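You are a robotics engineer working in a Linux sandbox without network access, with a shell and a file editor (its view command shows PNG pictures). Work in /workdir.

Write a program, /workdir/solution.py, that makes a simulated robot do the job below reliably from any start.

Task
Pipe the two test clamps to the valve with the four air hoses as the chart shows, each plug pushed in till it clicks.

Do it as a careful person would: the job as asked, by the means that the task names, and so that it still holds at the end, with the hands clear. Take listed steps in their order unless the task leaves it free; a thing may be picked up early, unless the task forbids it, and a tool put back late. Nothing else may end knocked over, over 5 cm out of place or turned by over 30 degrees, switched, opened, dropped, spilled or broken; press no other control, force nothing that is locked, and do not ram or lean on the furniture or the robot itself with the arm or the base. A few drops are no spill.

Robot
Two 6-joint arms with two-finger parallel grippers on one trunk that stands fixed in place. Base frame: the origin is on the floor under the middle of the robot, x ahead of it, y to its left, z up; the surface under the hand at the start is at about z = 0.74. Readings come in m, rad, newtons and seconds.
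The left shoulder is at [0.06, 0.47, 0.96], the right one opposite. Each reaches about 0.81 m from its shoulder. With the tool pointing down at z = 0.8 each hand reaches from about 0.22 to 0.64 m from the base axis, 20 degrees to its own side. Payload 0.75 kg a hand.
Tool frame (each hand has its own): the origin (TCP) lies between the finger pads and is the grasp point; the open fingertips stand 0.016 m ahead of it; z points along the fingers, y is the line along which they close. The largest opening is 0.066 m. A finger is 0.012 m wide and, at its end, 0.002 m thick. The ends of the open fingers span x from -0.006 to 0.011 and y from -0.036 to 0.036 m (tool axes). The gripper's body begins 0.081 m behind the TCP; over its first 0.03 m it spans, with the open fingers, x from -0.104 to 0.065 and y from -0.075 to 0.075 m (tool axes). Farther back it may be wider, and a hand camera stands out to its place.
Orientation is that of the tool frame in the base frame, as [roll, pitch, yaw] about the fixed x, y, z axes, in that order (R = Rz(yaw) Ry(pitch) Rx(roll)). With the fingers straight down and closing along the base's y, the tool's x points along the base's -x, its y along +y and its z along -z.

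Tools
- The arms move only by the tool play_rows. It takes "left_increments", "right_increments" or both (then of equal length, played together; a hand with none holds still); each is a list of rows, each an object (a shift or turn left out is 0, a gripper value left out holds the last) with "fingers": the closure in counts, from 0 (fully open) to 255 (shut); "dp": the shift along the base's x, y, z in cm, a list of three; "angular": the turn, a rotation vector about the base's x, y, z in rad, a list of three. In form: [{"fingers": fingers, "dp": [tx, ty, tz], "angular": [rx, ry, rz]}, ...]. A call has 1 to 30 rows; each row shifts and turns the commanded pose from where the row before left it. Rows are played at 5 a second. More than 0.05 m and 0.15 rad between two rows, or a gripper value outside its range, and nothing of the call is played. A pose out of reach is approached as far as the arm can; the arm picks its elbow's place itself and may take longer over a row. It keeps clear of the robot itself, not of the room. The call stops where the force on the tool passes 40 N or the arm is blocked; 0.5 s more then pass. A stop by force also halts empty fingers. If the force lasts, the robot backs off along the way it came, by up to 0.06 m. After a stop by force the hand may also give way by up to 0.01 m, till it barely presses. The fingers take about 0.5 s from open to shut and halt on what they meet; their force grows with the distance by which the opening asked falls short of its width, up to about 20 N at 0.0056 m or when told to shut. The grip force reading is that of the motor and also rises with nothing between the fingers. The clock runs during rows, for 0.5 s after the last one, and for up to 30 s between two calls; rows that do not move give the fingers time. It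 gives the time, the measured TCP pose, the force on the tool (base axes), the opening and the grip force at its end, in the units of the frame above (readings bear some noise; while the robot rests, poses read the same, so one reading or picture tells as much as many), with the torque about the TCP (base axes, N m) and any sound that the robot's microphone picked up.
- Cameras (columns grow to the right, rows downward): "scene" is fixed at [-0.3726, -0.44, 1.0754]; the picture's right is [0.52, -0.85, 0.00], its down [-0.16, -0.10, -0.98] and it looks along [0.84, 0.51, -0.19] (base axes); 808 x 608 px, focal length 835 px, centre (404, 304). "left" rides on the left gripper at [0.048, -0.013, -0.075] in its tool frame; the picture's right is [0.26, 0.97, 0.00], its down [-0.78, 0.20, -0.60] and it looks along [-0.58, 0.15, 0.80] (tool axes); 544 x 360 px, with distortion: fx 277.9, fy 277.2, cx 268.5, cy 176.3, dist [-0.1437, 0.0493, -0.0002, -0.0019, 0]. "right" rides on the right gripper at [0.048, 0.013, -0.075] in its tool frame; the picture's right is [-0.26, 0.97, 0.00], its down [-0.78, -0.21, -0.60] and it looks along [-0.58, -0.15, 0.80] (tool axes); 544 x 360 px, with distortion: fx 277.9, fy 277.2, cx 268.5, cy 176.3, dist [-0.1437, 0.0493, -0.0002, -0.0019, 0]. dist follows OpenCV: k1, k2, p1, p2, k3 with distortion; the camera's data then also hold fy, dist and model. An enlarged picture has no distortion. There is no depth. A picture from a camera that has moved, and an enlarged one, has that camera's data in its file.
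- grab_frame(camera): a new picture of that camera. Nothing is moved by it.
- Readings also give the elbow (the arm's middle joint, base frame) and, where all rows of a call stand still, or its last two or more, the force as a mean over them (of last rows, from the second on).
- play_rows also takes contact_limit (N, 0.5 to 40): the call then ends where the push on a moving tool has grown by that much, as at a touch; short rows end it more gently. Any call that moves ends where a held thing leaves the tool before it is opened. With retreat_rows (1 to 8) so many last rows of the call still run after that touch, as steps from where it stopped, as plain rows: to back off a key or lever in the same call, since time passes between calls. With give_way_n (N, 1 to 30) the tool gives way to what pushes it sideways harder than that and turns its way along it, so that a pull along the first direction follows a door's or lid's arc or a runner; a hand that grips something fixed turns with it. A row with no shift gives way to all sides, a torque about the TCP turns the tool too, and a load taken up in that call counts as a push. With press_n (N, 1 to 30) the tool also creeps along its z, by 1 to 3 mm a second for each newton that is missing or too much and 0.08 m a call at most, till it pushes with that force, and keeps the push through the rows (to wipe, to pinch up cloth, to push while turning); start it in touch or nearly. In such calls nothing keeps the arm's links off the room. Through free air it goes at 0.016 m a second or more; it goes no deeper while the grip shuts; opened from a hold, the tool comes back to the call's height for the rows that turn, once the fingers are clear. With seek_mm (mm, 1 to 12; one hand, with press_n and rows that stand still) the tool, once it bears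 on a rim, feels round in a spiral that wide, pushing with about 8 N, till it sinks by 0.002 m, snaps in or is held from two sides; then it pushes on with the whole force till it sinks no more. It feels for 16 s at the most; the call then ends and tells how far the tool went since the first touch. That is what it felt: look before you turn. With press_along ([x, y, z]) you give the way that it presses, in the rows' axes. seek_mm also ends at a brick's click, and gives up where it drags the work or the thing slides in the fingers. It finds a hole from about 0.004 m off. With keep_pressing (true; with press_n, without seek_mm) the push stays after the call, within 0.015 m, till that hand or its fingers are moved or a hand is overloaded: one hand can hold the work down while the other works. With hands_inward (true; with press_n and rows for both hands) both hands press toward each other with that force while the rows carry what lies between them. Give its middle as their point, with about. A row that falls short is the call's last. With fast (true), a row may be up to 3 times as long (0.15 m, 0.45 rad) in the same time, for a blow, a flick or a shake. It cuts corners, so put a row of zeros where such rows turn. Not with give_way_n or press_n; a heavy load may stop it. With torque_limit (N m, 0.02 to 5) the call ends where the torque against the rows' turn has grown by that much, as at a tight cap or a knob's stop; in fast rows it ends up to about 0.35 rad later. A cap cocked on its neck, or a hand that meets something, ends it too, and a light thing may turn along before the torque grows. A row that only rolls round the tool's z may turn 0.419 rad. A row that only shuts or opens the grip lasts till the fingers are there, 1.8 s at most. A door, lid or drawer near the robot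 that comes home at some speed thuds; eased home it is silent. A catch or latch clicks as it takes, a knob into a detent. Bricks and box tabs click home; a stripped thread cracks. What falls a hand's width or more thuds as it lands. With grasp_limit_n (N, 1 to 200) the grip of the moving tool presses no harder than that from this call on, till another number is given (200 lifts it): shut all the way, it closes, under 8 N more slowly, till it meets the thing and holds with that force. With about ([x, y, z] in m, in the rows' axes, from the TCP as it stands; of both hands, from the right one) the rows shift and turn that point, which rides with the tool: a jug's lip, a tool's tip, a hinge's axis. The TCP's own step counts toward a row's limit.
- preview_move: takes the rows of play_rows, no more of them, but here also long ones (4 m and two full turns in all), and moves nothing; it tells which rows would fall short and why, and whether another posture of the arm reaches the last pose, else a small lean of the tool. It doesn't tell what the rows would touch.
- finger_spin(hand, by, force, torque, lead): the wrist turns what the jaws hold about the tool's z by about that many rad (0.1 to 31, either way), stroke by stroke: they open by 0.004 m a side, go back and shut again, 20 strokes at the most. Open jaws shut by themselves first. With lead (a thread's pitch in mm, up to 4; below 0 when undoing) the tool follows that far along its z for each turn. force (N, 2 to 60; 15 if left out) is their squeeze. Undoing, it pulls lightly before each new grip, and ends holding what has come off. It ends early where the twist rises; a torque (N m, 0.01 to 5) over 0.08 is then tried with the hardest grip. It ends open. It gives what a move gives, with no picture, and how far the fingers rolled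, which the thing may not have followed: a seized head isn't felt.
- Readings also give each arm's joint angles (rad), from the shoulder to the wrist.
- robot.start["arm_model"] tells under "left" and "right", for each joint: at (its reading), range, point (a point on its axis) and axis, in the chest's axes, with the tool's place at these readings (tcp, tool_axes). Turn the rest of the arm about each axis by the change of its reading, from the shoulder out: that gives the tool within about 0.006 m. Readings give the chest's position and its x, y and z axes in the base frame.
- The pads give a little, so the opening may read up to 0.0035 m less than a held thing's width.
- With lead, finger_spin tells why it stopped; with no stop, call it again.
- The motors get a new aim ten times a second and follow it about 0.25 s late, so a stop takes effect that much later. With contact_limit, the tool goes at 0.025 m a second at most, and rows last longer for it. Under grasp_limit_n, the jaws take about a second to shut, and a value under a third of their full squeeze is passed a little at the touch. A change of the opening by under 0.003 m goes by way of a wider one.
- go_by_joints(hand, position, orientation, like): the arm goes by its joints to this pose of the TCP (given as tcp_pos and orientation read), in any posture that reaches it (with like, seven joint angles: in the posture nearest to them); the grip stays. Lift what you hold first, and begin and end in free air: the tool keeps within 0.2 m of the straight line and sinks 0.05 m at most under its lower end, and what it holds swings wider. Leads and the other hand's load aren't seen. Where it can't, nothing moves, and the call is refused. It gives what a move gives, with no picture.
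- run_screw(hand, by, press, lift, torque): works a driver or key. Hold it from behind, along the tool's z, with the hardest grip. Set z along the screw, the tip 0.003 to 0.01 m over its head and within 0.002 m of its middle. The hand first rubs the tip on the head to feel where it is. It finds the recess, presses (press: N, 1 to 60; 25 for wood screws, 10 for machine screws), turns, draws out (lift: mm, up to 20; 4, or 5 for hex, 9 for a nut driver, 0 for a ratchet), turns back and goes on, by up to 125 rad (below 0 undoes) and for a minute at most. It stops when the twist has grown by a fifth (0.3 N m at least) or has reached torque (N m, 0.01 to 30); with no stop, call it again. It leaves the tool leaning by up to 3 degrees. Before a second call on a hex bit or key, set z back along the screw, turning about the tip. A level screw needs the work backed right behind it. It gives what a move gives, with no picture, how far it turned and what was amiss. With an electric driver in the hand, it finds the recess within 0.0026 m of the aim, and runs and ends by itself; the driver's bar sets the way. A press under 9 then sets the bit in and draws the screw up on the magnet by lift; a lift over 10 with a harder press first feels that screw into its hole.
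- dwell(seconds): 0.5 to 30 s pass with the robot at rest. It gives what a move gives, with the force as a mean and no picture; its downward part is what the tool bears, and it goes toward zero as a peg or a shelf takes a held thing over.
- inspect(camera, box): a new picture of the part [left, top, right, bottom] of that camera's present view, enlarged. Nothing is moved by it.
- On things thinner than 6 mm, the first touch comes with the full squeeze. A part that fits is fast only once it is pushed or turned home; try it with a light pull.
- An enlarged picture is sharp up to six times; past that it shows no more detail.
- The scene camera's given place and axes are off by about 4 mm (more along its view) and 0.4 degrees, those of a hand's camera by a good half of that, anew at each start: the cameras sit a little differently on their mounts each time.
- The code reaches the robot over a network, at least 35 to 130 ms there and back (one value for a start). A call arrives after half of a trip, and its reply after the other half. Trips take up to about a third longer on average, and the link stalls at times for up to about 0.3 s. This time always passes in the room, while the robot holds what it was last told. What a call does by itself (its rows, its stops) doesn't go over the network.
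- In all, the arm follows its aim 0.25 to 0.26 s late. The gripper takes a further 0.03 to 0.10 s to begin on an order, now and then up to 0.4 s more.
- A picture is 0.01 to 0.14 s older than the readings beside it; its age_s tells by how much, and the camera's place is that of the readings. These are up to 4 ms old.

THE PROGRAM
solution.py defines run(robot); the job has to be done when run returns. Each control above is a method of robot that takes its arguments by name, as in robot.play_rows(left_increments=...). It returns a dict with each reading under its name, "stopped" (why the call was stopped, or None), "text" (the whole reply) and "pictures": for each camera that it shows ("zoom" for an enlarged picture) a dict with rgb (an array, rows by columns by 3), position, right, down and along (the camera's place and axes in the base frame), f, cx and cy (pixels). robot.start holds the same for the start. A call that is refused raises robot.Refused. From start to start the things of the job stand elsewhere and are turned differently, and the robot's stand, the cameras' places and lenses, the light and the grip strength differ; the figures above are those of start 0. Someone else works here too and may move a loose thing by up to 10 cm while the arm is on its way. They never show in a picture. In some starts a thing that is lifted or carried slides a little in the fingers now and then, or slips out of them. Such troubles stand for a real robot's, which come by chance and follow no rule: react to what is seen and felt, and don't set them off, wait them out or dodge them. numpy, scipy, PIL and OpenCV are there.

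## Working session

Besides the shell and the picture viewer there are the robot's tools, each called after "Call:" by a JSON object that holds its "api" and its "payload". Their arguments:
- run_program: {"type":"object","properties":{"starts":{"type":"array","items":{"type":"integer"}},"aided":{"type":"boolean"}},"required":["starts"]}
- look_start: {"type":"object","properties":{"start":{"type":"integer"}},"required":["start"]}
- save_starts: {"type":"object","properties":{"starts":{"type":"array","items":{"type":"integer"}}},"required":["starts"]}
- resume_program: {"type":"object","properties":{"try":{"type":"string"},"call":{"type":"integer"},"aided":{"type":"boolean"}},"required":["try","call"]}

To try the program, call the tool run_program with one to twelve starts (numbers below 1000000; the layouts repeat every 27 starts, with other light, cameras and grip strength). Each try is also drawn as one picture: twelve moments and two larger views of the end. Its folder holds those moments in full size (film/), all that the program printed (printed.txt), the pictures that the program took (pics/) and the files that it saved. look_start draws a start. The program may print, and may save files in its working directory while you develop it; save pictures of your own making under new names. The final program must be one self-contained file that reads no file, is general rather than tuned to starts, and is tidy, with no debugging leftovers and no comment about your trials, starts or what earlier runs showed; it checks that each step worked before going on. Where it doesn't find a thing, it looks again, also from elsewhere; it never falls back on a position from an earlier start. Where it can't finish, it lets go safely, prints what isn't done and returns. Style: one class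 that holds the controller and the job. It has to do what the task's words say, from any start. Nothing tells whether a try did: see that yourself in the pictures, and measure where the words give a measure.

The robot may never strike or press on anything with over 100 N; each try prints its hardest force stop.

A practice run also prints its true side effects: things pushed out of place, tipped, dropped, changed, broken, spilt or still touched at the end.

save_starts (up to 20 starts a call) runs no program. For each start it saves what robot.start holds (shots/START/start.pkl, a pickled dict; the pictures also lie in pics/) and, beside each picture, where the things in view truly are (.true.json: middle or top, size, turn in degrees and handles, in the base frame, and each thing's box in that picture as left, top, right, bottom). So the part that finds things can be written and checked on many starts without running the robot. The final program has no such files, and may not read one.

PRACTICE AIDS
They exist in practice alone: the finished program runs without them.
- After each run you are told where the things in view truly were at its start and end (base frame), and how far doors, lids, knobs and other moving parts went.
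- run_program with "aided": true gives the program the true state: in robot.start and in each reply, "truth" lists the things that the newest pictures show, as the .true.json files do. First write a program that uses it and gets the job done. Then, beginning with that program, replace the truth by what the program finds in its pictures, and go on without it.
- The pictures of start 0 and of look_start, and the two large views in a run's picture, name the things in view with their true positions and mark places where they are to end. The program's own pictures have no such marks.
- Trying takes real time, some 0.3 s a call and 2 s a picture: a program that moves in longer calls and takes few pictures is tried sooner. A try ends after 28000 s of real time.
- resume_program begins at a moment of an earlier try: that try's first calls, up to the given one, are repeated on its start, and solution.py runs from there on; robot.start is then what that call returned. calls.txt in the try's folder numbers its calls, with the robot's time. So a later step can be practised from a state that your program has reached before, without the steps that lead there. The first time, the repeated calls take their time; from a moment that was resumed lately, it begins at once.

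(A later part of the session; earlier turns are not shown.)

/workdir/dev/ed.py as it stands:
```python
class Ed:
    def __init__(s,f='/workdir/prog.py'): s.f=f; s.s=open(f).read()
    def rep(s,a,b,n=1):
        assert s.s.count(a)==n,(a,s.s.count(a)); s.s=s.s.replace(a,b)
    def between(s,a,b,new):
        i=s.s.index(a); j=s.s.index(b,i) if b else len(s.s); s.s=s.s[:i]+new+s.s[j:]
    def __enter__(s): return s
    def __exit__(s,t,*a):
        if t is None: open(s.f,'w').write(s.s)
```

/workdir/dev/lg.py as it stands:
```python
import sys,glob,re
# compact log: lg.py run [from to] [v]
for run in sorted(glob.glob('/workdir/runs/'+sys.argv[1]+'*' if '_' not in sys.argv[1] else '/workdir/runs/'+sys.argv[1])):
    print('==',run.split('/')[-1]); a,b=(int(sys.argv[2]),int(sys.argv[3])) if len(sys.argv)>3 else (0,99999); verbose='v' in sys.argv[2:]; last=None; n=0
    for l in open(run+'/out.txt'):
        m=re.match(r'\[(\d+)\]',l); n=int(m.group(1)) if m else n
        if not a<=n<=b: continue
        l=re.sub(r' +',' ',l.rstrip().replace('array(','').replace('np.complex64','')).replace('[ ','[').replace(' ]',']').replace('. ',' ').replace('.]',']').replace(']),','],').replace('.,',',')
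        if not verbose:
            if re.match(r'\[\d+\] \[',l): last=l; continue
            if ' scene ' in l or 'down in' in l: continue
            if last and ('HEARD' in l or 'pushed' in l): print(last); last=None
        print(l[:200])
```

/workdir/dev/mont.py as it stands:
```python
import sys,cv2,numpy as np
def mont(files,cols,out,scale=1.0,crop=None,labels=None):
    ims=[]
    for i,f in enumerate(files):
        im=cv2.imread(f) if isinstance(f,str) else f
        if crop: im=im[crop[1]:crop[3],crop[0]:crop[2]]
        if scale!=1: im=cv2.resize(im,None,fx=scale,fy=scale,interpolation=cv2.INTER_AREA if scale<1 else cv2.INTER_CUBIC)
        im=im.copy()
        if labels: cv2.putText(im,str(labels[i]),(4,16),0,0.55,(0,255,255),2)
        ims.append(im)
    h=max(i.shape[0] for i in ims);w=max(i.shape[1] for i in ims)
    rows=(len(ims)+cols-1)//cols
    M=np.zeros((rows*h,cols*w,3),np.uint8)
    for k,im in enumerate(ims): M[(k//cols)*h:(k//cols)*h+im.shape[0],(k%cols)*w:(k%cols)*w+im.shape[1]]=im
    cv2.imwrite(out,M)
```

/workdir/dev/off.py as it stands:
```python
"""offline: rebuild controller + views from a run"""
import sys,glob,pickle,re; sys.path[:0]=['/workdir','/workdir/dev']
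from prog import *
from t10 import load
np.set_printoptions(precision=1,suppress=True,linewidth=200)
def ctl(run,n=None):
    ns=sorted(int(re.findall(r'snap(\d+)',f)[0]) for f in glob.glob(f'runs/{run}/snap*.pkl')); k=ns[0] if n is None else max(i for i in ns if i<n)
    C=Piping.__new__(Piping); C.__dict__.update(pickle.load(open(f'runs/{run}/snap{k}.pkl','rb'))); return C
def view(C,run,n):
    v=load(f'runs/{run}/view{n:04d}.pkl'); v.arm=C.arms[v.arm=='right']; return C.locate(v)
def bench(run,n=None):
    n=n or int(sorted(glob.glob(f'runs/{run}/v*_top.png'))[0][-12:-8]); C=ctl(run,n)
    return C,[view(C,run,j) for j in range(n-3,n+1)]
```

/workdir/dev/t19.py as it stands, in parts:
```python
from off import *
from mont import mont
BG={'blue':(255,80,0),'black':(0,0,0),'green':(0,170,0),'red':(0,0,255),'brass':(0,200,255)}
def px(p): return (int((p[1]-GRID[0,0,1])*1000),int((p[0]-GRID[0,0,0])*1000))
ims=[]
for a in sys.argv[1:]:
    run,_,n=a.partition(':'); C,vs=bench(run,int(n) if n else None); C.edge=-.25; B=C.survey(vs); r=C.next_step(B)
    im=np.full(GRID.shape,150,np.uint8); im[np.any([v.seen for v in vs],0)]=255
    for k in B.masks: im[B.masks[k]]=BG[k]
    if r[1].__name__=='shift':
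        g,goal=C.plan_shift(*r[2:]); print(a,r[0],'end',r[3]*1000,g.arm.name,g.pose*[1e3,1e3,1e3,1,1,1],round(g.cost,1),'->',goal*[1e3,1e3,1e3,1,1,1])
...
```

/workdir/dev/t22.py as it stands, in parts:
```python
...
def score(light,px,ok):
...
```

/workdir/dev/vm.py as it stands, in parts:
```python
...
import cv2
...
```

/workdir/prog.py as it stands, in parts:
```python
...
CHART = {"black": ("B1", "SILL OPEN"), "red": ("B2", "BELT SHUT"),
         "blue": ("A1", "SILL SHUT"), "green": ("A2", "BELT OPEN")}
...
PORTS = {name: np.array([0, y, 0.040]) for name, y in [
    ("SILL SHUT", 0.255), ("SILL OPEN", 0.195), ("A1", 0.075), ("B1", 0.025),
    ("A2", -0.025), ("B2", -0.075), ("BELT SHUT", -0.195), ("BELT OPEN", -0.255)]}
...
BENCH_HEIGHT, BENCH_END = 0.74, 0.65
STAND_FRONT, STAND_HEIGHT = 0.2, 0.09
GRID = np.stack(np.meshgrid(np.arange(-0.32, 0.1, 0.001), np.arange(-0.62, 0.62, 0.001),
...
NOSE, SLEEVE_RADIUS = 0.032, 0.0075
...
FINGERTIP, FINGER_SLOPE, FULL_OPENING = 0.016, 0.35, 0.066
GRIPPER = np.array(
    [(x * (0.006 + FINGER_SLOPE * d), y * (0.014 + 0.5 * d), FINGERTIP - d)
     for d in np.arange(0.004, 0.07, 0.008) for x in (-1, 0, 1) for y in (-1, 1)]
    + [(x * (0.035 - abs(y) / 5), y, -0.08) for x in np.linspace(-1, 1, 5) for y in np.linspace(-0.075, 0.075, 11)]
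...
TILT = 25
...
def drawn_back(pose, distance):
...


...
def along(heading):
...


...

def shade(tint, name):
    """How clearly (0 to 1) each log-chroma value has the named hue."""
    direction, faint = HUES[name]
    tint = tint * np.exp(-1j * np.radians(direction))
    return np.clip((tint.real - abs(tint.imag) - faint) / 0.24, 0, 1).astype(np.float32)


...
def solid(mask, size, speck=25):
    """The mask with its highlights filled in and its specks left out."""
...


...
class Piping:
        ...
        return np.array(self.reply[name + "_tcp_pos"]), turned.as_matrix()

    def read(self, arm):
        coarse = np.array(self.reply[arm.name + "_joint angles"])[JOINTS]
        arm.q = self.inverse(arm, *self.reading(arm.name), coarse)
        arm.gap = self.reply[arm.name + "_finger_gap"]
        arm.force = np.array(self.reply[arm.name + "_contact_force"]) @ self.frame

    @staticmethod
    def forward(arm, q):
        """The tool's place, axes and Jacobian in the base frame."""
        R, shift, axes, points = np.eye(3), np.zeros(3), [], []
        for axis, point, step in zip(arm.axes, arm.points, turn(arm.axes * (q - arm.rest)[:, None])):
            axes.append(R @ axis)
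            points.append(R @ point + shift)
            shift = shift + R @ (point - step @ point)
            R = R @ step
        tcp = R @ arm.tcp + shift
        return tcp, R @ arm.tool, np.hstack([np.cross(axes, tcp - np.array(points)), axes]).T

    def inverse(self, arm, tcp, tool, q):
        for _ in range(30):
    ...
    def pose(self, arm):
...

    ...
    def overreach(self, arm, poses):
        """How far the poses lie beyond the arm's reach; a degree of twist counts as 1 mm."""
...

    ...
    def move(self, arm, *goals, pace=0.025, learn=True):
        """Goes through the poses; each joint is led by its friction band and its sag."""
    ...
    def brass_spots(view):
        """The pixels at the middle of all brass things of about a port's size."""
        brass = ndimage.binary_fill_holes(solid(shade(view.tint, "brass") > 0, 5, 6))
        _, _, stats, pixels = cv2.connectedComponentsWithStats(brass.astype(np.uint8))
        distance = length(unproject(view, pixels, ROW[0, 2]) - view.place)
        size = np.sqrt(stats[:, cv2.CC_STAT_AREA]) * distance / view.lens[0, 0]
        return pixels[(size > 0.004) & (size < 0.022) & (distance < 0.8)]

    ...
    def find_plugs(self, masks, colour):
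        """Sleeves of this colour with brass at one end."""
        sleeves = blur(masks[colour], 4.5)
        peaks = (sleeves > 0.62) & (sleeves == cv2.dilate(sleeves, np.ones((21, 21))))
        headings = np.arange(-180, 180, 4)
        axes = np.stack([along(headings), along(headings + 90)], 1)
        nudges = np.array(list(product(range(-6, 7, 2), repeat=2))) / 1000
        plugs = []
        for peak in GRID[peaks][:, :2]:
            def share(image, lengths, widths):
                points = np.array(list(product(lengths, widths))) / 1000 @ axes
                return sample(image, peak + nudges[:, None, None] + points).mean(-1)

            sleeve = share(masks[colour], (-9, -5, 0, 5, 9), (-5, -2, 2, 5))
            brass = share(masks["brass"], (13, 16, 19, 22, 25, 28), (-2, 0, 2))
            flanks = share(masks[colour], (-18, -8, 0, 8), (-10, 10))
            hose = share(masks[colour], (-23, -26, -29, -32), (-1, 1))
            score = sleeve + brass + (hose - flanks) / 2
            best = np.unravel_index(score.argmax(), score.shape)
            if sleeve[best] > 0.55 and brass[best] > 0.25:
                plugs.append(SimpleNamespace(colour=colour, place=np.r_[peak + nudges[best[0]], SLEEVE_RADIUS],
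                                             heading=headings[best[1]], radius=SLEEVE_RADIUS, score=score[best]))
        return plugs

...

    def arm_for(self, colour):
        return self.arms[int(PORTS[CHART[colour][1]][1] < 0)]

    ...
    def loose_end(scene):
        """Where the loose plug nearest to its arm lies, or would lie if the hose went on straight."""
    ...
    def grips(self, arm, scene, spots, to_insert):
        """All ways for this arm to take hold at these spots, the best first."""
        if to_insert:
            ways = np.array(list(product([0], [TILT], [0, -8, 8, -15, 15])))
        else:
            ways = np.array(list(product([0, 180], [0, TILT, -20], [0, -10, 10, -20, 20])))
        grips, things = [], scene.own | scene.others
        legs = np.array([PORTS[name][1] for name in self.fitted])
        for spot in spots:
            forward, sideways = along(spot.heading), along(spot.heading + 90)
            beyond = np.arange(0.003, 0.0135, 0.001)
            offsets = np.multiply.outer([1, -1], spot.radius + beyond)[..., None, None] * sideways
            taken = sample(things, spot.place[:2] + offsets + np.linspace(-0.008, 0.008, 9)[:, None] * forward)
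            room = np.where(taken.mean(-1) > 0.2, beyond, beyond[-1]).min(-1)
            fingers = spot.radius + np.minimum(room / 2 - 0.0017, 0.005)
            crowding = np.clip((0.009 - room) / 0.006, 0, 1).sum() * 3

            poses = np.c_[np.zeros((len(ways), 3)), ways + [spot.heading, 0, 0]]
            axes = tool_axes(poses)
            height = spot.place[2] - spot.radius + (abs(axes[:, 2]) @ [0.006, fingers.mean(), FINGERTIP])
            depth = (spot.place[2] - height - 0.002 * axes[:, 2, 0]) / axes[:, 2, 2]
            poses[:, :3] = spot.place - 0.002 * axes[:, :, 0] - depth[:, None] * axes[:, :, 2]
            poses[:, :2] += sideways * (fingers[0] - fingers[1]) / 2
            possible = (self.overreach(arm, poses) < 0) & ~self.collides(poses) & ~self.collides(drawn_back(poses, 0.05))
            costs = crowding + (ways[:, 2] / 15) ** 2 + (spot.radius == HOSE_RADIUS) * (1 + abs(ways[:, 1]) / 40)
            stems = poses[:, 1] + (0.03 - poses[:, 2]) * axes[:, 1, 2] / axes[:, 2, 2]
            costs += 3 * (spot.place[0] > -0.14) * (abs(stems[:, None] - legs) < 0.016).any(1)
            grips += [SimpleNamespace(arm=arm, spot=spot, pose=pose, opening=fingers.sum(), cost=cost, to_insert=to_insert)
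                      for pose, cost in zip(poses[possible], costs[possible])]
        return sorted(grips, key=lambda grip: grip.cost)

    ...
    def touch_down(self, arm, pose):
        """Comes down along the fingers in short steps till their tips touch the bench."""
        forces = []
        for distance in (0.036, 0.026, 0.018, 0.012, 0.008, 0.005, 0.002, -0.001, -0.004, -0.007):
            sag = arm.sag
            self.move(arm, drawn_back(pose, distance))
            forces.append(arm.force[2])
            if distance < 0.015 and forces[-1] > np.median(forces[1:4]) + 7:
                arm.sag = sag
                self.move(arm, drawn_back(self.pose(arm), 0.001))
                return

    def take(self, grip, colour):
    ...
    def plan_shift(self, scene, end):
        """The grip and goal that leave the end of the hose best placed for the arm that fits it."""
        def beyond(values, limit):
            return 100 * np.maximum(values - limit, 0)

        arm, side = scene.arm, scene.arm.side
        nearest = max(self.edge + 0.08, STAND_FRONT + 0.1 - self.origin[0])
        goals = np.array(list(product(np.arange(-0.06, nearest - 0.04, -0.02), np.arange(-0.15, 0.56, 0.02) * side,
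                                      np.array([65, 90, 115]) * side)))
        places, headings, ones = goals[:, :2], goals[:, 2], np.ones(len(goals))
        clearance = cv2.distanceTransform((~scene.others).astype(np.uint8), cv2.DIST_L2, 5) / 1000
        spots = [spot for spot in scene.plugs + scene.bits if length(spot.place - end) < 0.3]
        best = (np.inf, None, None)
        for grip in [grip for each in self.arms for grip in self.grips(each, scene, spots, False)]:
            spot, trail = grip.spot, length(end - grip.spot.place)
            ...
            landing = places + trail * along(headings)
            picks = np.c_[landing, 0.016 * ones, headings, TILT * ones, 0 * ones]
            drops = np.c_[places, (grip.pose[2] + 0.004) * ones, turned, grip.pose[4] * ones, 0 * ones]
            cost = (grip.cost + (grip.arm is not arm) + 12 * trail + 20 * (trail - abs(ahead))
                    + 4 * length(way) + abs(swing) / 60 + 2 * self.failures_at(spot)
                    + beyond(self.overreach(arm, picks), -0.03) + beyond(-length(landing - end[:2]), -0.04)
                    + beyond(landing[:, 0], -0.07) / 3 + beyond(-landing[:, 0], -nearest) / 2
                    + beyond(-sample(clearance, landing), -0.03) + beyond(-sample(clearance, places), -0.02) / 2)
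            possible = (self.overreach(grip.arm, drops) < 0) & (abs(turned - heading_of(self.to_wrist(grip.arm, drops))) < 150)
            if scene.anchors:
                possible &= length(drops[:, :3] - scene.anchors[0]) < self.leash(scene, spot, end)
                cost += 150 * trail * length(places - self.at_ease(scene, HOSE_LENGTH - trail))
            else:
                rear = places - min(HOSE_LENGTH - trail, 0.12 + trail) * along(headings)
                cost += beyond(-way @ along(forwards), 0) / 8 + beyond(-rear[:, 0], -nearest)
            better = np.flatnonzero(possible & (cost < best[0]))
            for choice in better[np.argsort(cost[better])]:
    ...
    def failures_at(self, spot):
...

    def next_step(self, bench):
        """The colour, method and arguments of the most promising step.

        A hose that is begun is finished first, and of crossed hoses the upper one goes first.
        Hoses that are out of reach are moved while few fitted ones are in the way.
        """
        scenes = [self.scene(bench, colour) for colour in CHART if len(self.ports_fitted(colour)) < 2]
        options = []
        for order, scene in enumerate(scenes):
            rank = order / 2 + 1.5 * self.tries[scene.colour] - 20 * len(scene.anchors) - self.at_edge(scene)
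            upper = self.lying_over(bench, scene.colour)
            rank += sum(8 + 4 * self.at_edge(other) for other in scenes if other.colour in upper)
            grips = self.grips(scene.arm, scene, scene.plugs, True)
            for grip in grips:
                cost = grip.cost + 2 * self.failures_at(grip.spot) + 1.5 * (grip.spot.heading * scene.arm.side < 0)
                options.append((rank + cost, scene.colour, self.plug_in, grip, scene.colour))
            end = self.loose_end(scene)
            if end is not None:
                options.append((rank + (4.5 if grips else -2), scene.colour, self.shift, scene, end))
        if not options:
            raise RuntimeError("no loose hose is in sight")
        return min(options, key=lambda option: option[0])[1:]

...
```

```bash
cd /workdir/dev && cat > e10.py <<'EOF'
from ed import Ed
with Ed() as e:
    e.rep('''        """The pixels at the middle of all brass things of about a port's size."""
        brass = ndimage.binary_fill_holes(solid(shade(view.tint, "brass") > 0, 5, 6))
''','''        """The pixels at the middle of all things of about a port's size that are brassier than their surroundings."""
        around = median(view.tint.real, 31) + 1j * median(view.tint.imag, 31)
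        brass = ndimage.binary_fill_holes(solid(shade(view.tint - around, "brass") > 0.2, 5, 6))
''')
    e.rep('''def shade(tint, name):''','''def median(image, size):
    return cv2.medianBlur(np.clip(image * 200 + 128, 0, 255).astype(np.uint8), size) / 200 - 0.64


def shade(tint, name):''')
    e.rep('STAND_FRONT, STAND_HEIGHT = 0.2, 0.09','STAND_FRONT, STAND_HEIGHT = 0.183, 0.1')
    e.rep('y * (0.014 + 0.5 * d), FINGERTIP - d)\n     for d in np.arange(0.004, 0.07, 0.008)','y * (0.0145 + 0.42 * d), FINGERTIP - d)\n     for d in np.arange(0.004, 0.09, 0.008)')
    e.rep('STAND_FRONT + 0.1 - self.origin[0])','STAND_FRONT + 0.117 - self.origin[0])')
    e.rep('''        if to_insert:
            ways = np.array(list(product([0], [TILT], [0, -8, 8, -15, 15])))
        else:
            ways = np.array(list(product([0, 180], [0, TILT, -20], [0, -10, 10, -20, 20])))
        grips, things = [], scene.own | scene.others
        legs = np.array([PORTS[name][1] for name in self.fitted])
        for spot in spots:
''','''        grips, things = [], scene.own | scene.others
        for spot in spots:
            if to_insert:
                ways = product([0], [TILT], [0, -8, 8, -15, 15])
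            elif spot.radius == SLEEVE_RADIUS:
                ways = product([0, 180], [0, TILT, -20], [0, -10, 10, -18, 18, -25, 25])
            else:
                ways = product([0, 180], [0, TILT, -20], [0, -10, 10])
            ways = np.array(list(ways))
''')
    e.rep('(abs(stems[:, None] - legs) < 0.016)','(abs(stems[:, None] - self.legs()) < 0.016)')
    e.rep('''    def arm_for(self, colour):''','''    def legs(self):
        """The y at which each fitted hose leaves the rig."""
        return np.array([PORTS[name][1] for name in self.fitted])

    def arm_for(self, colour):''')
    e.rep('''        """Comes down along the fingers in short steps till their tips touch the bench."""
''','''        """Comes down along the fingers in short steps till their tips touch the bench.

        A hand that leans sideways keeps pressing, so that it sinks while the fingers shut.
        """
''')
    e.rep('''                self.move(arm, drawn_back(self.pose(arm), 0.001))
                return
''','''                if abs(pose[5]) < 12:
                    self.move(arm, drawn_back(self.pose(arm), 0.001))
                return
''')
    e.rep('''            possible = (self.overreach(grip.arm, drops) < 0) &''','''            if ((self.legs() - spot.place[1]) * (end[1] + 0.03 * along(forwards)[1] - self.legs()) > 0).any():
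                cost += beyond(way @ along(forwards), -0.06)
            possible = (self.overreach(grip.arm, drops) < 0) &''')
    e.rep('''        options = []
        for order, scene in enumerate(scenes):
''','''        ends, options = {scene.colour: self.loose_end(scene) for scene in scenes}, []
        for order, scene in enumerate(scenes):
''')
    e.rep('''            grips = self.grips(scene.arm, scene, scene.plugs, True)
            for grip in grips:
                cost = grip.cost + 2 * self.failures_at(grip.spot) + 1.5 * (grip.spot.heading * scene.arm.side < 0)
                options.append((rank + cost, scene.colour, self.plug_in, grip, scene.colour))
            end = self.loose_end(scene)
            if end is not None:
                options.append((rank + (4.5 if grips else -2), scene.colour, self.shift, scene, end))
''','''            buried = sum(self.would_bury(scene.colour, end) for other, end in ends.items() if other != scene.colour)
            grips = self.grips(scene.arm, scene, scene.plugs, True)
            for grip in grips:
                cost = grip.cost + 2 * self.failures_at(grip.spot) + 1.5 * (grip.spot.heading * scene.arm.side < 0)
                options.append((rank + cost + 4 * buried, scene.colour, self.plug_in, grip, scene.colour))
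            if ends[scene.colour] is not None:
                cost = 4.5 + 4 * buried if grips else -2
                options.append((rank + cost, scene.colour, self.shift, scene, ends[scene.colour]))
''')
    e.rep('''    def next_step(self, bench):''','''    @staticmethod
    def would_bury(colour, end):
        """Whether this hose, once fitted, runs over the end by which another one is to be taken."""
        return end is not None and any(abs(end[1] - PORTS[name][1]) < 0.04 for name in CHART[colour])

    def next_step(self, bench):''')
    e.rep('''            if sleeve[best] > 0.55 and brass[best] > 0.25:''','''            if sleeve[best] > 0.55 and brass[best] > 0.25 and score[best] > 1.4:''')
EOF
python3 e10.py; cd ..; python3 dev/t19.py 051_start17 050_start17 048_start17 048_start11 030_start4 051_start25 051_start24 051_start24:190 051_start22 051_start22:355 051_start19 048_start12
```

```text
051_start17 black end [-15.4  88.7   3.3] right [-39.7 -71.9  18.2 263.9 -20.   10. ] 1.9 -> [-100.    10.    22.2  -90.   -20.     0. ]
050_start17 black end [-15.6 113.6   3.3] right [-39.  -75.   18.2 268.9 -20.   10. ] 1.9 -> [-100.    10.    22.2  -90.   -20.     0. ]
048_start17 black end [-16.3  87.7   3.3] right [-40.  -77.   17.2  93.6   0.  -10. ] 1.4 -> [-100.   -50.    21.2   90.     0.     0. ]
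048_start11 black end [-36.  152.    7.5] left [-37.9 153.9  17.9  92.    0.  -10. ] 0.4 -> [-100.   170.    21.9   65.     0.     0. ]
030_start4 black end [-24.  127.    7.5] left [-27.7 129.1  19.   88.    0.  -18. ] 1.4 -> [-80. 350.  23.  90.   0.   0.]
051_start25 red end [-222.  -203.     7.5] right [-216.2 -204.8   19.7  -88.     0.   -25. ] 2.8 -> [-120.  -370.    23.7  -90.     0.     0. ]
051_start24 blue plug_in [-49.2 193.8  18.6  96.   25.   -8. ] 0.3
051_start24:190 blue end [-49.  197.    7.5] left [-46.9 156.1  17.2  93.9   0.  -10. ] 1.4 -> [-80.   90.   21.2  65.    0.    0. ]
051_start22 black plug_in [-129.1  139.8   17.    88.    25.     0. ] 0.0
051_start22:355 blue plug_in [-217.2  433.    19.6  100.    25.    15. ] 1.0
051_start19 red plug_in [-173.2 -187.8   17.   -84.    25.     0. ] 0.0
048_start12 red end [-211.  -240.     7.5] right [-209.  -238.2   17.9   84.     0.    10. ] 0.4 -> [-120.  -470.    21.9   90.     0.     0. ]
```

View /workdir/tmp/p1.png

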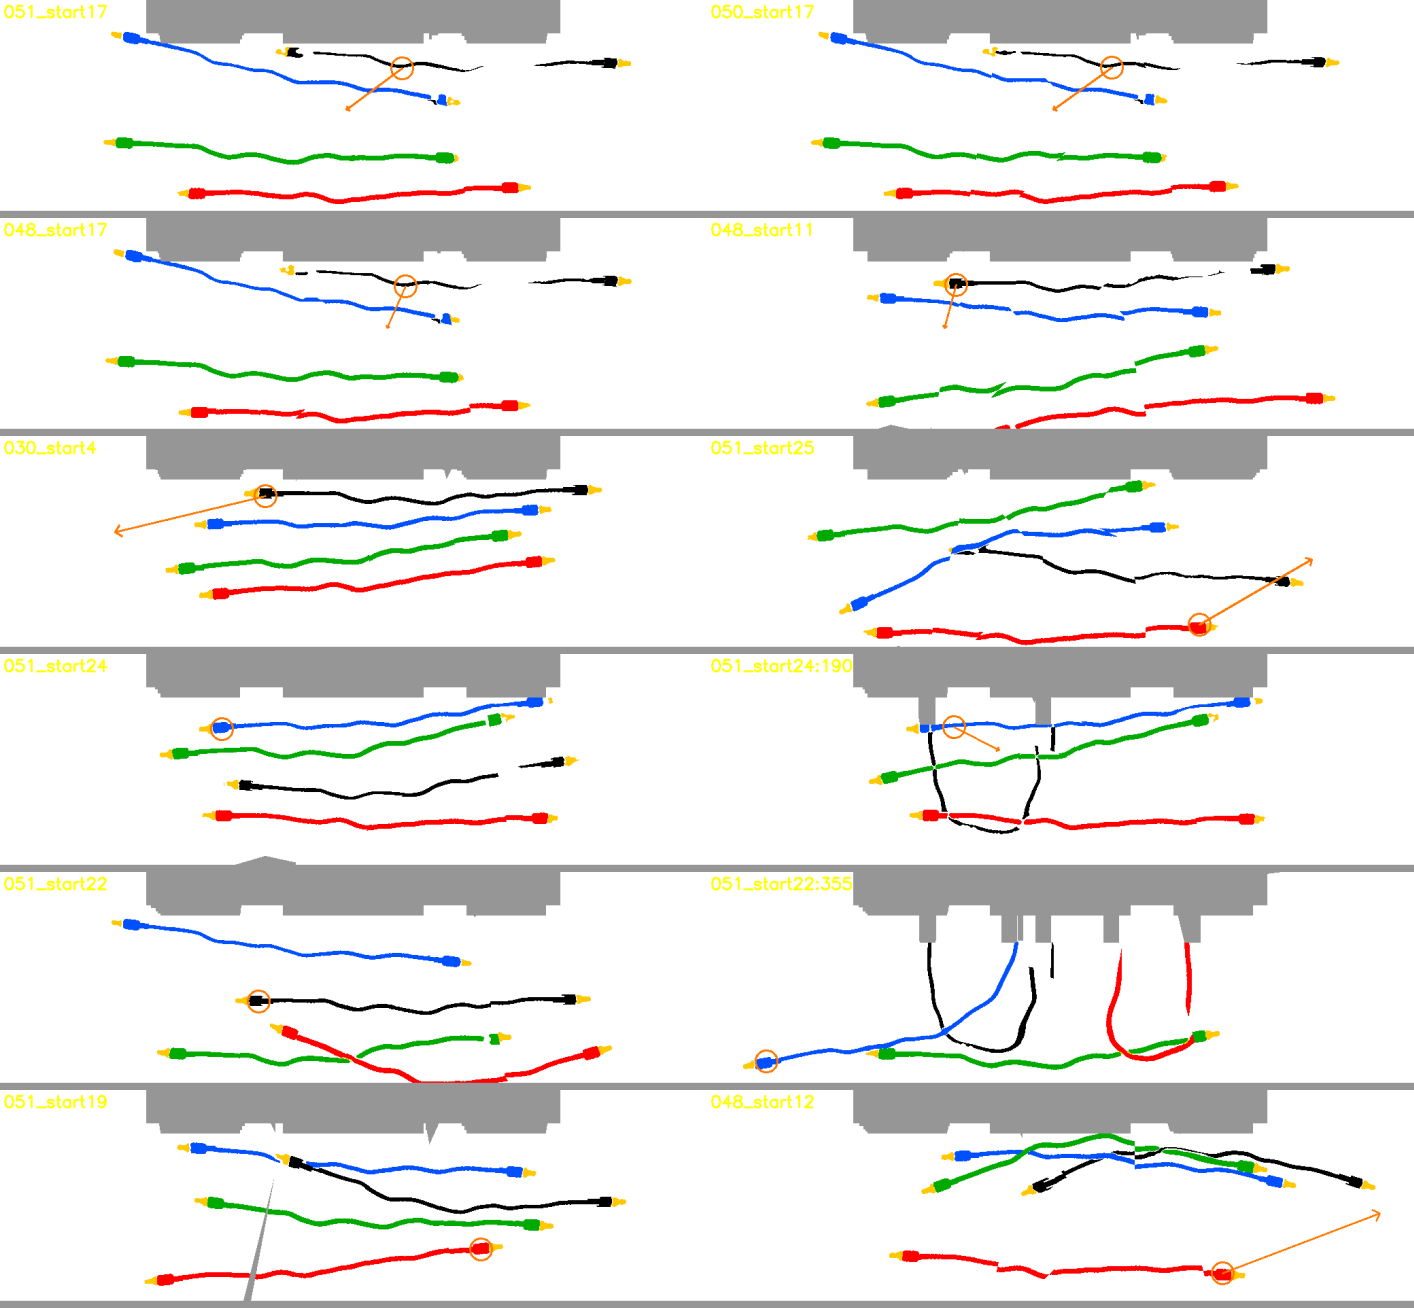

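Call:
{"api": "run_program", "payload": {"starts": [25,24,26,0,4,10], "aided": true}}

```text
start 25: the program ran to its end; ended at 669 s after 525 calls; force stops 0; side effects: rig red a on the floor; rig red b on the floor; picture: runs/052_start25/film.png
truly, at the start (base frame, m): blue air hose middle [0.33, 0.041, 0.752]; blue hose plug middle [0.246, 0.26, 0.747], turned -153.0 degrees; blue hose plug middle [0.361, -0.193, 0.748], turned 3.0 degrees; black air hose middle [0.299, -0.137, 0.743]; black hose plug middle [0.327, 0.1, 0.747], turned -5.0 degrees; black hose plug middle [0.283, -0.374, 0.747], turned 175.0 degrees; green air hose middle [0.378, 0.076, 0.743]; green hose plug middle [0.347, 0.312, 0.747], turned 8.0 degrees; green hose plug middle [0.421, -0.159, 0.747], turned -172.0 degrees; red hose plug middle [0.214, -0.252, 0.747], turned -179.0 degrees
truly, at the end (base frame, m): blue air hose middle [0.3, 0.124, 0.764]; blue hose plug middle [0.421, 0.035, 0.78], turned -90.0 degrees; blue hose plug middle [0.421, 0.215, 0.78], turned -90.0 degrees; black air hose middle [0.3, 0.07, 0.76]; black hose plug middle [0.421, -0.015, 0.779], turned -89.0 degrees; black hose plug middle [0.421, 0.155, 0.78], turned -91.0 degrees; green air hose middle [0.307, -0.179, 0.76]; green hose plug middle [0.421, -0.295, 0.78], turned -90.0 degrees; green hose plug middle [0.421, -0.065, 0.78], turned -90.0 degrees
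Setback: no loose hose is in sight.
Setback: no loose hose is in sight.
Setback: no loose hose is in sight.
Setback: no loose hose is in sight.
Setback: no loose hose is in sight.
Traceback (most recent call last):
  File "/workdir/dev/tracer.py", line 147, in main
    script(C) if script else C.work()
                             ~~~~~~^^
  File "/workdir/prog.py", line 1144, in work
    self.pipe()
    ~~~~~~~~~^^
  File "/workdir/prog.py", line 1138, in pipe
    self.recover()
    ~~~~~~~~~~~~^^
  File "/workdir/dev/tracer.py", line 126, in recover
    if s._setbacks>=CAP: raise SystemError('cap')
                         ^^^^^^^^^^^^^^^^^^^^^^^^
SystemError: cap

start 24: the program ran to its end; ended at 698 s after 563 calls; force stops 0; side effects: none; picture: runs/052_start24/film.png
truly, at the start (base frame, m): blue air hose middle [0.497, 0.027, 0.743]; blue hose plug middle [0.482, 0.264, 0.747], turned 5.0 degrees; blue hose plug middle [0.522, -0.21, 0.747], turned -175.0 degrees; black air hose middle [0.4, -0.009, 0.743]; black hose plug middle [0.399, 0.228, 0.747], turned -5.0 degrees; black hose plug middle [0.435, -0.244, 0.747], turned -172.0 degrees; green air hose middle [0.457, 0.085, 0.743]; green hose plug middle [0.444, 0.322, 0.747], turned 5.0 degrees; green hose plug middle [0.497, -0.149, 0.747], turned -168.0 degrees; red air hose middle [0.347, 0.02, 0.743]; red hose plug middle [0.354, 0.258, 0.747], turned 0.0 degrees; red hose plug middle [0.352, -0.218, 0.747], turned 180.0 degrees
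truly, at the end (base frame, m): blue air hose middle [0.401, 0.223, 0.76]; blue hose plug middle [0.52, 0.135, 0.78], turned -89.0 degrees; blue hose plug middle [0.521, 0.315, 0.78], turned -91.0 degrees; black air hose middle [0.399, 0.171, 0.761]; black hose plug middle [0.521, 0.085, 0.779], turned -90.0 degrees; black hose plug middle [0.52, 0.255, 0.779], turned -90.0 degrees; green air hose middle [0.405, -0.082, 0.769]; green hose plug middle [0.521, -0.195, 0.78], turned 90.0 degrees; green hose plug middle [0.52, 0.034, 0.78], turned 92.0 degrees; red air hose middle [0.398, -0.073, 0.76]; red hose plug middle [0.521, -0.136, 0.78], turned -89.0 degrees; red hose plug middle [0.52, -0.014, 0.78], turned -91.0 degrees
All eight plugs have clicked in.
fitted 8

start 26: the program ran to its end; ended at 974 s after 757 calls; force stops 0; side effects: rig black b on the floor; picture: runs/052_start26/film.png
truly, at the start (base frame, m): blue air hose middle [0.417, 0.08, 0.749]; blue hose plug middle [0.454, 0.315, 0.747], turned -7.0 degrees; blue hose plug middle [0.362, -0.148, 0.749], turned 151.0 degrees; black air hose middle [0.428, -0.096, 0.747]; black hose plug middle [0.316, 0.108, 0.748], turned 46.0 degrees; black hose plug middle [0.466, -0.326, 0.747], turned 175.0 degrees; green air hose middle [0.408, -0.005, 0.748]; green hose plug middle [0.404, 0.232, 0.747], turned -176.0 degrees; green hose plug middle [0.419, -0.242, 0.747], turned 11.0 degrees; red air hose middle [0.29, -0.03, 0.743]; red hose plug middle [0.294, 0.208, 0.747], turned 1.0 degrees; red hose plug middle [0.298, -0.268, 0.747], turned -180.0 degrees
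truly, at the end (base frame, m): blue air hose middle [0.427, 0.153, 0.759]; blue hose plug middle [0.471, 0.035, 0.78], turned -89.0 degrees; blue hose plug middle [0.47, 0.215, 0.781], turned -89.0 degrees; black air hose middle [0.106, 0.235, 0.02]; black hose plug middle [0.219, 0.049, 0.053], turned -173.0 degrees; black hose plug middle [-0.091, 0.351, 0.008], turned 67.0 degrees; green air hose middle [0.41, -0.206, 0.774]; green hose plug middle [0.471, -0.065, 0.78], turned 91.0 degrees; green hose plug middle [0.471, -0.295, 0.78], turned -90.0 degrees; red air hose middle [0.348, -0.171, 0.759]; red hose plug middle [0.471, -0.235, 0.779], turned -89.0 degrees; red hose plug middle [0.471, -0.115, 0.78], turned -91.0 degrees
Setback: the green plug does not click into A2.
Setback: the green plug does not click into A2.
Setback: no loose hose is in sight.
Setback: no loose hose is in sight.
Setback: no loose hose is in sight.
Traceback (most recent call last):
  File "/workdir/dev/tracer.py", line 147, in main
    script(C) if script else C.work()
                             ~~~~~~^^
  File "/workdir/prog.py", line 1144, in work
    self.pipe()
    ~~~~~~~~~^^
  File "/workdir/prog.py", line 1138, in pipe
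    self.recover()
    ~~~~~~~~~~~~^^
  File "/workdir/dev/tracer.py", line 126, in recover
    if s._setbacks>=CAP: raise SystemError('cap')
                         ^^^^^^^^^^^^^^^^^^^^^^^^
SystemError: cap

start 0: the program ran to its end; ended at 666 s after 526 calls; force stops 0; side effects: none; picture: runs/052_start0/film.png
truly, at the start (base frame, m): blue air hose middle [0.446, 0.097, 0.746]; blue hose plug middle [0.424, 0.334, 0.747], turned 7.0 degrees; blue hose plug middle [0.475, -0.14, 0.747], turned -176.0 degrees; black air hose middle [0.389, -0.012, 0.743]; black hose plug middle [0.372, 0.224, 0.747], turned -2.0 degrees; black hose plug middle [0.449, -0.241, 0.747], turned -166.0 degrees; green air hose middle [0.428, 0.107, 0.745]; green hose plug middle [0.441, 0.345, 0.747], turned 5.0 degrees; green hose plug middle [0.393, -0.129, 0.748], turned 166.0 degrees; red air hose middle [0.3, -0.13, 0.743]; red hose plug middle [0.329, -0.366, 0.747], turned -174.0 degrees
truly, at the end (base frame, m): blue air hose middle [0.351, 0.176, 0.76]; blue hose plug middle [0.471, 0.085, 0.78], turned -90.0 degrees; blue hose plug middle [0.471, 0.265, 0.78], turned -92.0 degrees; black air hose middle [0.349, 0.12, 0.761]; black hose plug middle [0.471, 0.035, 0.78], turned -90.0 degrees; black hose plug middle [0.471, 0.205, 0.779], turned -90.0 degrees; green air hose middle [0.394, 0.032, 0.748]; green hose plug middle [0.4, 0.27, 0.748], turned 1.0 degrees; green hose plug middle [0.385, -0.205, 0.771], turned 176.0 degrees; red air hose middle [0.348, -0.12, 0.759]; red hose plug middle [0.471, -0.185, 0.779], turned -89.0 degrees; red hose plug middle [0.471, -0.065, 0.78], turned -91.0 degrees; hose chart middle [0.785,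 0.005, 0.873], turned -104.0 degrees
Setback: the right fingers do not hold what they should.
Setback: the right fingers do not hold what they should.
Setback: the right fingers do not hold what they should.
Setback: the right fingers do not hold what they should.
Setback: no hold on the green hose where it was seen.
Traceback (most recent call last):
  File "/workdir/dev/tracer.py", line 147, in main
    script(C) if script else C.work()
                             ~~~~~~^^
  File "/workdir/prog.py", line 1144, in work
    self.pipe()
    ~~~~~~~~~^^
  File "/workdir/prog.py", line 1138, in pipe
    self.recover()
    ~~~~~~~~~~~~^^
  File "/workdir/dev/tracer.py", line 126, in recover
    if s._setbacks>=CAP: raise SystemError('cap')
                         ^^^^^^^^^^^^^^^^^^^^^^^^
SystemError: cap

start 4: the program ran to its end; ended at 738 s after 559 calls; force stops 0; side effects: none; picture: runs/052_start4/film.png
truly, at the start (base frame, m): blue air hose middle [0.416, -0.016, 0.743]; blue hose plug middle [0.412, 0.222, 0.747], turned 2.0 degrees; blue hose plug middle [0.43, -0.253, 0.747], turned -178.0 degrees; black air hose middle [0.452, -0.088, 0.743]; black hose plug middle [0.457, 0.15, 0.747], turned 0.0 degrees; black hose plug middle [0.459, -0.326, 0.747], turned -180.0 degrees; green air hose middle [0.364, 0.027, 0.743]; green hose plug middle [0.347, 0.264, 0.747], turned 6.0 degrees; green hose plug middle [0.393, -0.21, 0.747], turned -175.0 degrees; red air hose middle [0.327, -0.022, 0.743]; red hose plug middle [0.31, 0.215, 0.747], turned 5.0 degrees; red hose plug middle [0.355, -0.258, 0.747], turned -175.0 degrees
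truly, at the end (base frame, m): blue air hose middle [0.35, 0.175, 0.764]; blue hose plug middle [0.471, 0.085, 0.78], turned -90.0 degrees; blue hose plug middle [0.471, 0.265, 0.78], turned -90.0 degrees; black air hose middle [0.35, 0.118, 0.759]; black hose plug middle [0.471, 0.035, 0.779], turned -89.0 degrees; black hose plug middle [0.471, 0.205, 0.78], turned -91.0 degrees; green air hose middle [0.355, -0.13, 0.766]; green hose plug middle [0.471, -0.245, 0.78], turned -91.0 degrees; green hose plug middle [0.471, -0.015, 0.78], turned -90.0 degrees; red air hose middle [0.349, -0.131, 0.759]; red hose plug middle [0.471, -0.185, 0.78], turned -89.0 degrees; red hose plug middle [0.471, -0.065, 0.78], turned -90.0 degrees
All eight plugs have clicked in.
fitted 8

start 10: the program ran to its end; ended at 751 s after 591 calls; force stops 0; side effects: none; picture: runs/052_start10/film.png
truly, at the start (base frame, m): blue air hose middle [0.419, 0.118, 0.745]; blue hose plug middle [0.454, 0.354, 0.747], turned -6.0 degrees; blue hose plug middle [0.361, -0.111, 0.748], turned 154.0 degrees; black air hose middle [0.411, -0.016, 0.743]; black hose plug middle [0.386, 0.22, 0.747], turned 5.0 degrees; black hose plug middle [0.452, -0.25, 0.747], turned -174.0 degrees; green air hose middle [0.356, 0.137, 0.745]; green hose plug middle [0.412, 0.369, 0.747], turned -14.0 degrees; green hose plug middle [0.306, -0.096, 0.748], turned 164.0 degrees; red air hose middle [0.32, -0.062, 0.743]; red hose plug middle [0.283, 0.174, 0.747], turned 10.0 degrees; red hose plug middle [0.367, -0.295, 0.747], turned -170.0 degrees
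truly, at the end (base frame, m): blue air hose middle [0.35, 0.174, 0.763]; blue hose plug middle [0.471, 0.085, 0.78], turned -90.0 degrees; blue hose plug middle [0.471, 0.265, 0.78], turned -90.0 degrees; black air hose middle [0.35, 0.12, 0.764]; black hose plug middle [0.471, 0.035, 0.779], turned 90.0 degrees; black hose plug middle [0.471, 0.205, 0.779], turned 89.0 degrees; green air hose middle [0.356, -0.129, 0.765]; green hose plug middle [0.471, -0.245, 0.78], turned -91.0 degrees; green hose plug middle [0.471, -0.015, 0.78], turned -90.0 degrees; red air hose middle [0.348, -0.123, 0.76]; red hose plug middle [0.471, -0.185, 0.78], turned -89.0 degrees; red hose plug middle [0.471, -0.065, 0.78], turned -91.0 degrees
All eight plugs have clicked in.
fitted 8
```

```bash
cd /workdir; python3 dev/sm.py 052; python3 dev/lg.py 052_start25 34 75 | cut -c1-250 | grep -v "scene b\|scene g"; python3 dev/vm.py 052_start26 'v*top.png' '[0:14]' 2 700; cp tmp/p1.png tmp/p2.png; python3 dev/vm.py 052_start0 'v*top.png' '[0:12]' 2 700
```

```text
052_start0 38:B2 (11,3) 98:BELTSHUT (14,4) 148:A1 (14,-2) 211:SILLSHUT ? (16,-1) 266:~green 294:A2 !right fingers do not hold what they should') 321:A2 !right fingers do not hold what they should') 348:A2 !right fingers do not hold what they should') 375:B1 (16,-3) 434:SILLOPEN (13,-4) 485:~green !right fingers do not hold what they should') 515:A2 ? ? ? !old on the green hose where it was seen') if s._setbacks>=CAP: raise SystemError('cap') SystemError: cap
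052_start4 38:~black 65:B1 (13,-6) 127:SILLOPEN (14,-2) 178:A1 (15,1) 241:SILLSHUT (15,-2) 293:B2 (15,0) 357:BELTSHUT (15,-2) 410:~green 439:A2 (16,-6) 505:BELTOPEN (14,-5) END fitted 8 t 737.3 real 1254
052_start10 38:~green 68:B2 (14,1) 133:BELTSHUT (15,-3) 187:A2 (16,-3) 253:BELTOPEN (15,-4) 306:~blue 334:~black 361:B1 (13,3) 426:SILLOPEN (12,-2) 476:A1 (12,-5) 538:SILLSHUT (16,-2) END fitted 8 t 750.0 real 1271
052_start24 38:A1 (11,1) 100:SILLSHUT (16,-5) 152:B1 (12,0) 216:SILLOPEN (10,-3) 268:B2 (13,7) 329:BELTSHUT (14,1) 382:~green 412:~green 440:A2 (12,7) 505:BELTOPEN (15,-2) END fitted 8 t 697.7 real 1218
052_start25 38:~red <thud, thud> 64:~black 92:~green 125:B1 (14,2) 188:SILLOPEN (14,-1) 239:A2 (14,2) 303:BELTOPEN (15,-2) 354:~blue 383:A1 (16,0) 446:SILLSHUT (17,-3) !oose hose is in sight') !oose hose is in sight') !oose hose is in sight') !oose hose is in sight') !oose hose is in sight') if s._setbacks>=CAP: raise SystemError('cap') SystemError: cap
052_start26 38:B2 (15,0) 101:BELTSHUT (15,-2) 153:~black 182:~blue 209:A1 (15,-1) 272:~blue 298:~blue 324:~blue 349:SILLSHUT FAIL(20,-3) BEHIND (13,-1) 421:~green <thud, thud, thud> 449:A2 FAIL(20,-3) BEHIND !green plug does not click into A2') 514:A2 FAIL(4,0) FAIL(4,-1) FAIL(-4,0) FAIL(3,-1) !green plug does not click into A2') 625:A2 (18,0) 696:BELTOPEN (16,-5) !oose hose is in sight') !oose hose is in sight') !oose hose is in sight') if s._setbacks>=CAP: raise SystemError('cap') SystemError: cap
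== 052_start25
[34] eyes [[0.8, -1.5, -0.7], [-2.2, -0.7, 0.4])]
[34] rig [427.2 -36.2 740.2] 0.9 edge -0.255 [[0.9, 0.2, 0.1, -2.5, 1.2, -2.2], [0.6, -0.2, -0.3, 0.8, 0.9, -0.1])] [(0.09-0.19j), (0.09-0.21j)]
[34] ROUND t 62 fitted 0
[38] ATTEMPT shift ['red']
[38] end [-221 -204 7.5]
[38] tow plan right r 0.0075 [-215.2 -205.8 19.7 -88 0 -25] open 25 cost 2.78 -> [-120 -370 23.7 -90 0 0] 0.1
[38] take right 0.0075 [-215.2 -205.8 19.7 -88 0 -25] cost 2.78
[42] close [-213.3 -208.6 18.2 -89.6 0 -18] open 20 cost 4.44
[53] taken err [0.3 -0.8 0.4 0.2 0.2 -0.1] gap 13.6 grip 32.7
[55] let go right [-121.8 -372.9 22.9 -90.2 0.4 -0] gap 13.6
[58] ROUND t 88 fitted 0
[59] HEARD heard: thud, thud
[64] ATTEMPT shift ['black']
[64] end [-114 171.3 3.3]
[64] tow plan left r 0.0033 [-110.7 91.6 16 84 0 0] open 16 cost 1.0 -> [-120 390 20 90 0 0] 2.6
[64] take left 0.0033 [-110.7 91.6 16 84 0 0] cost 1.0
[68] close [-111 91.6 16 83.9 0 0] open 16 cost 1.0
```

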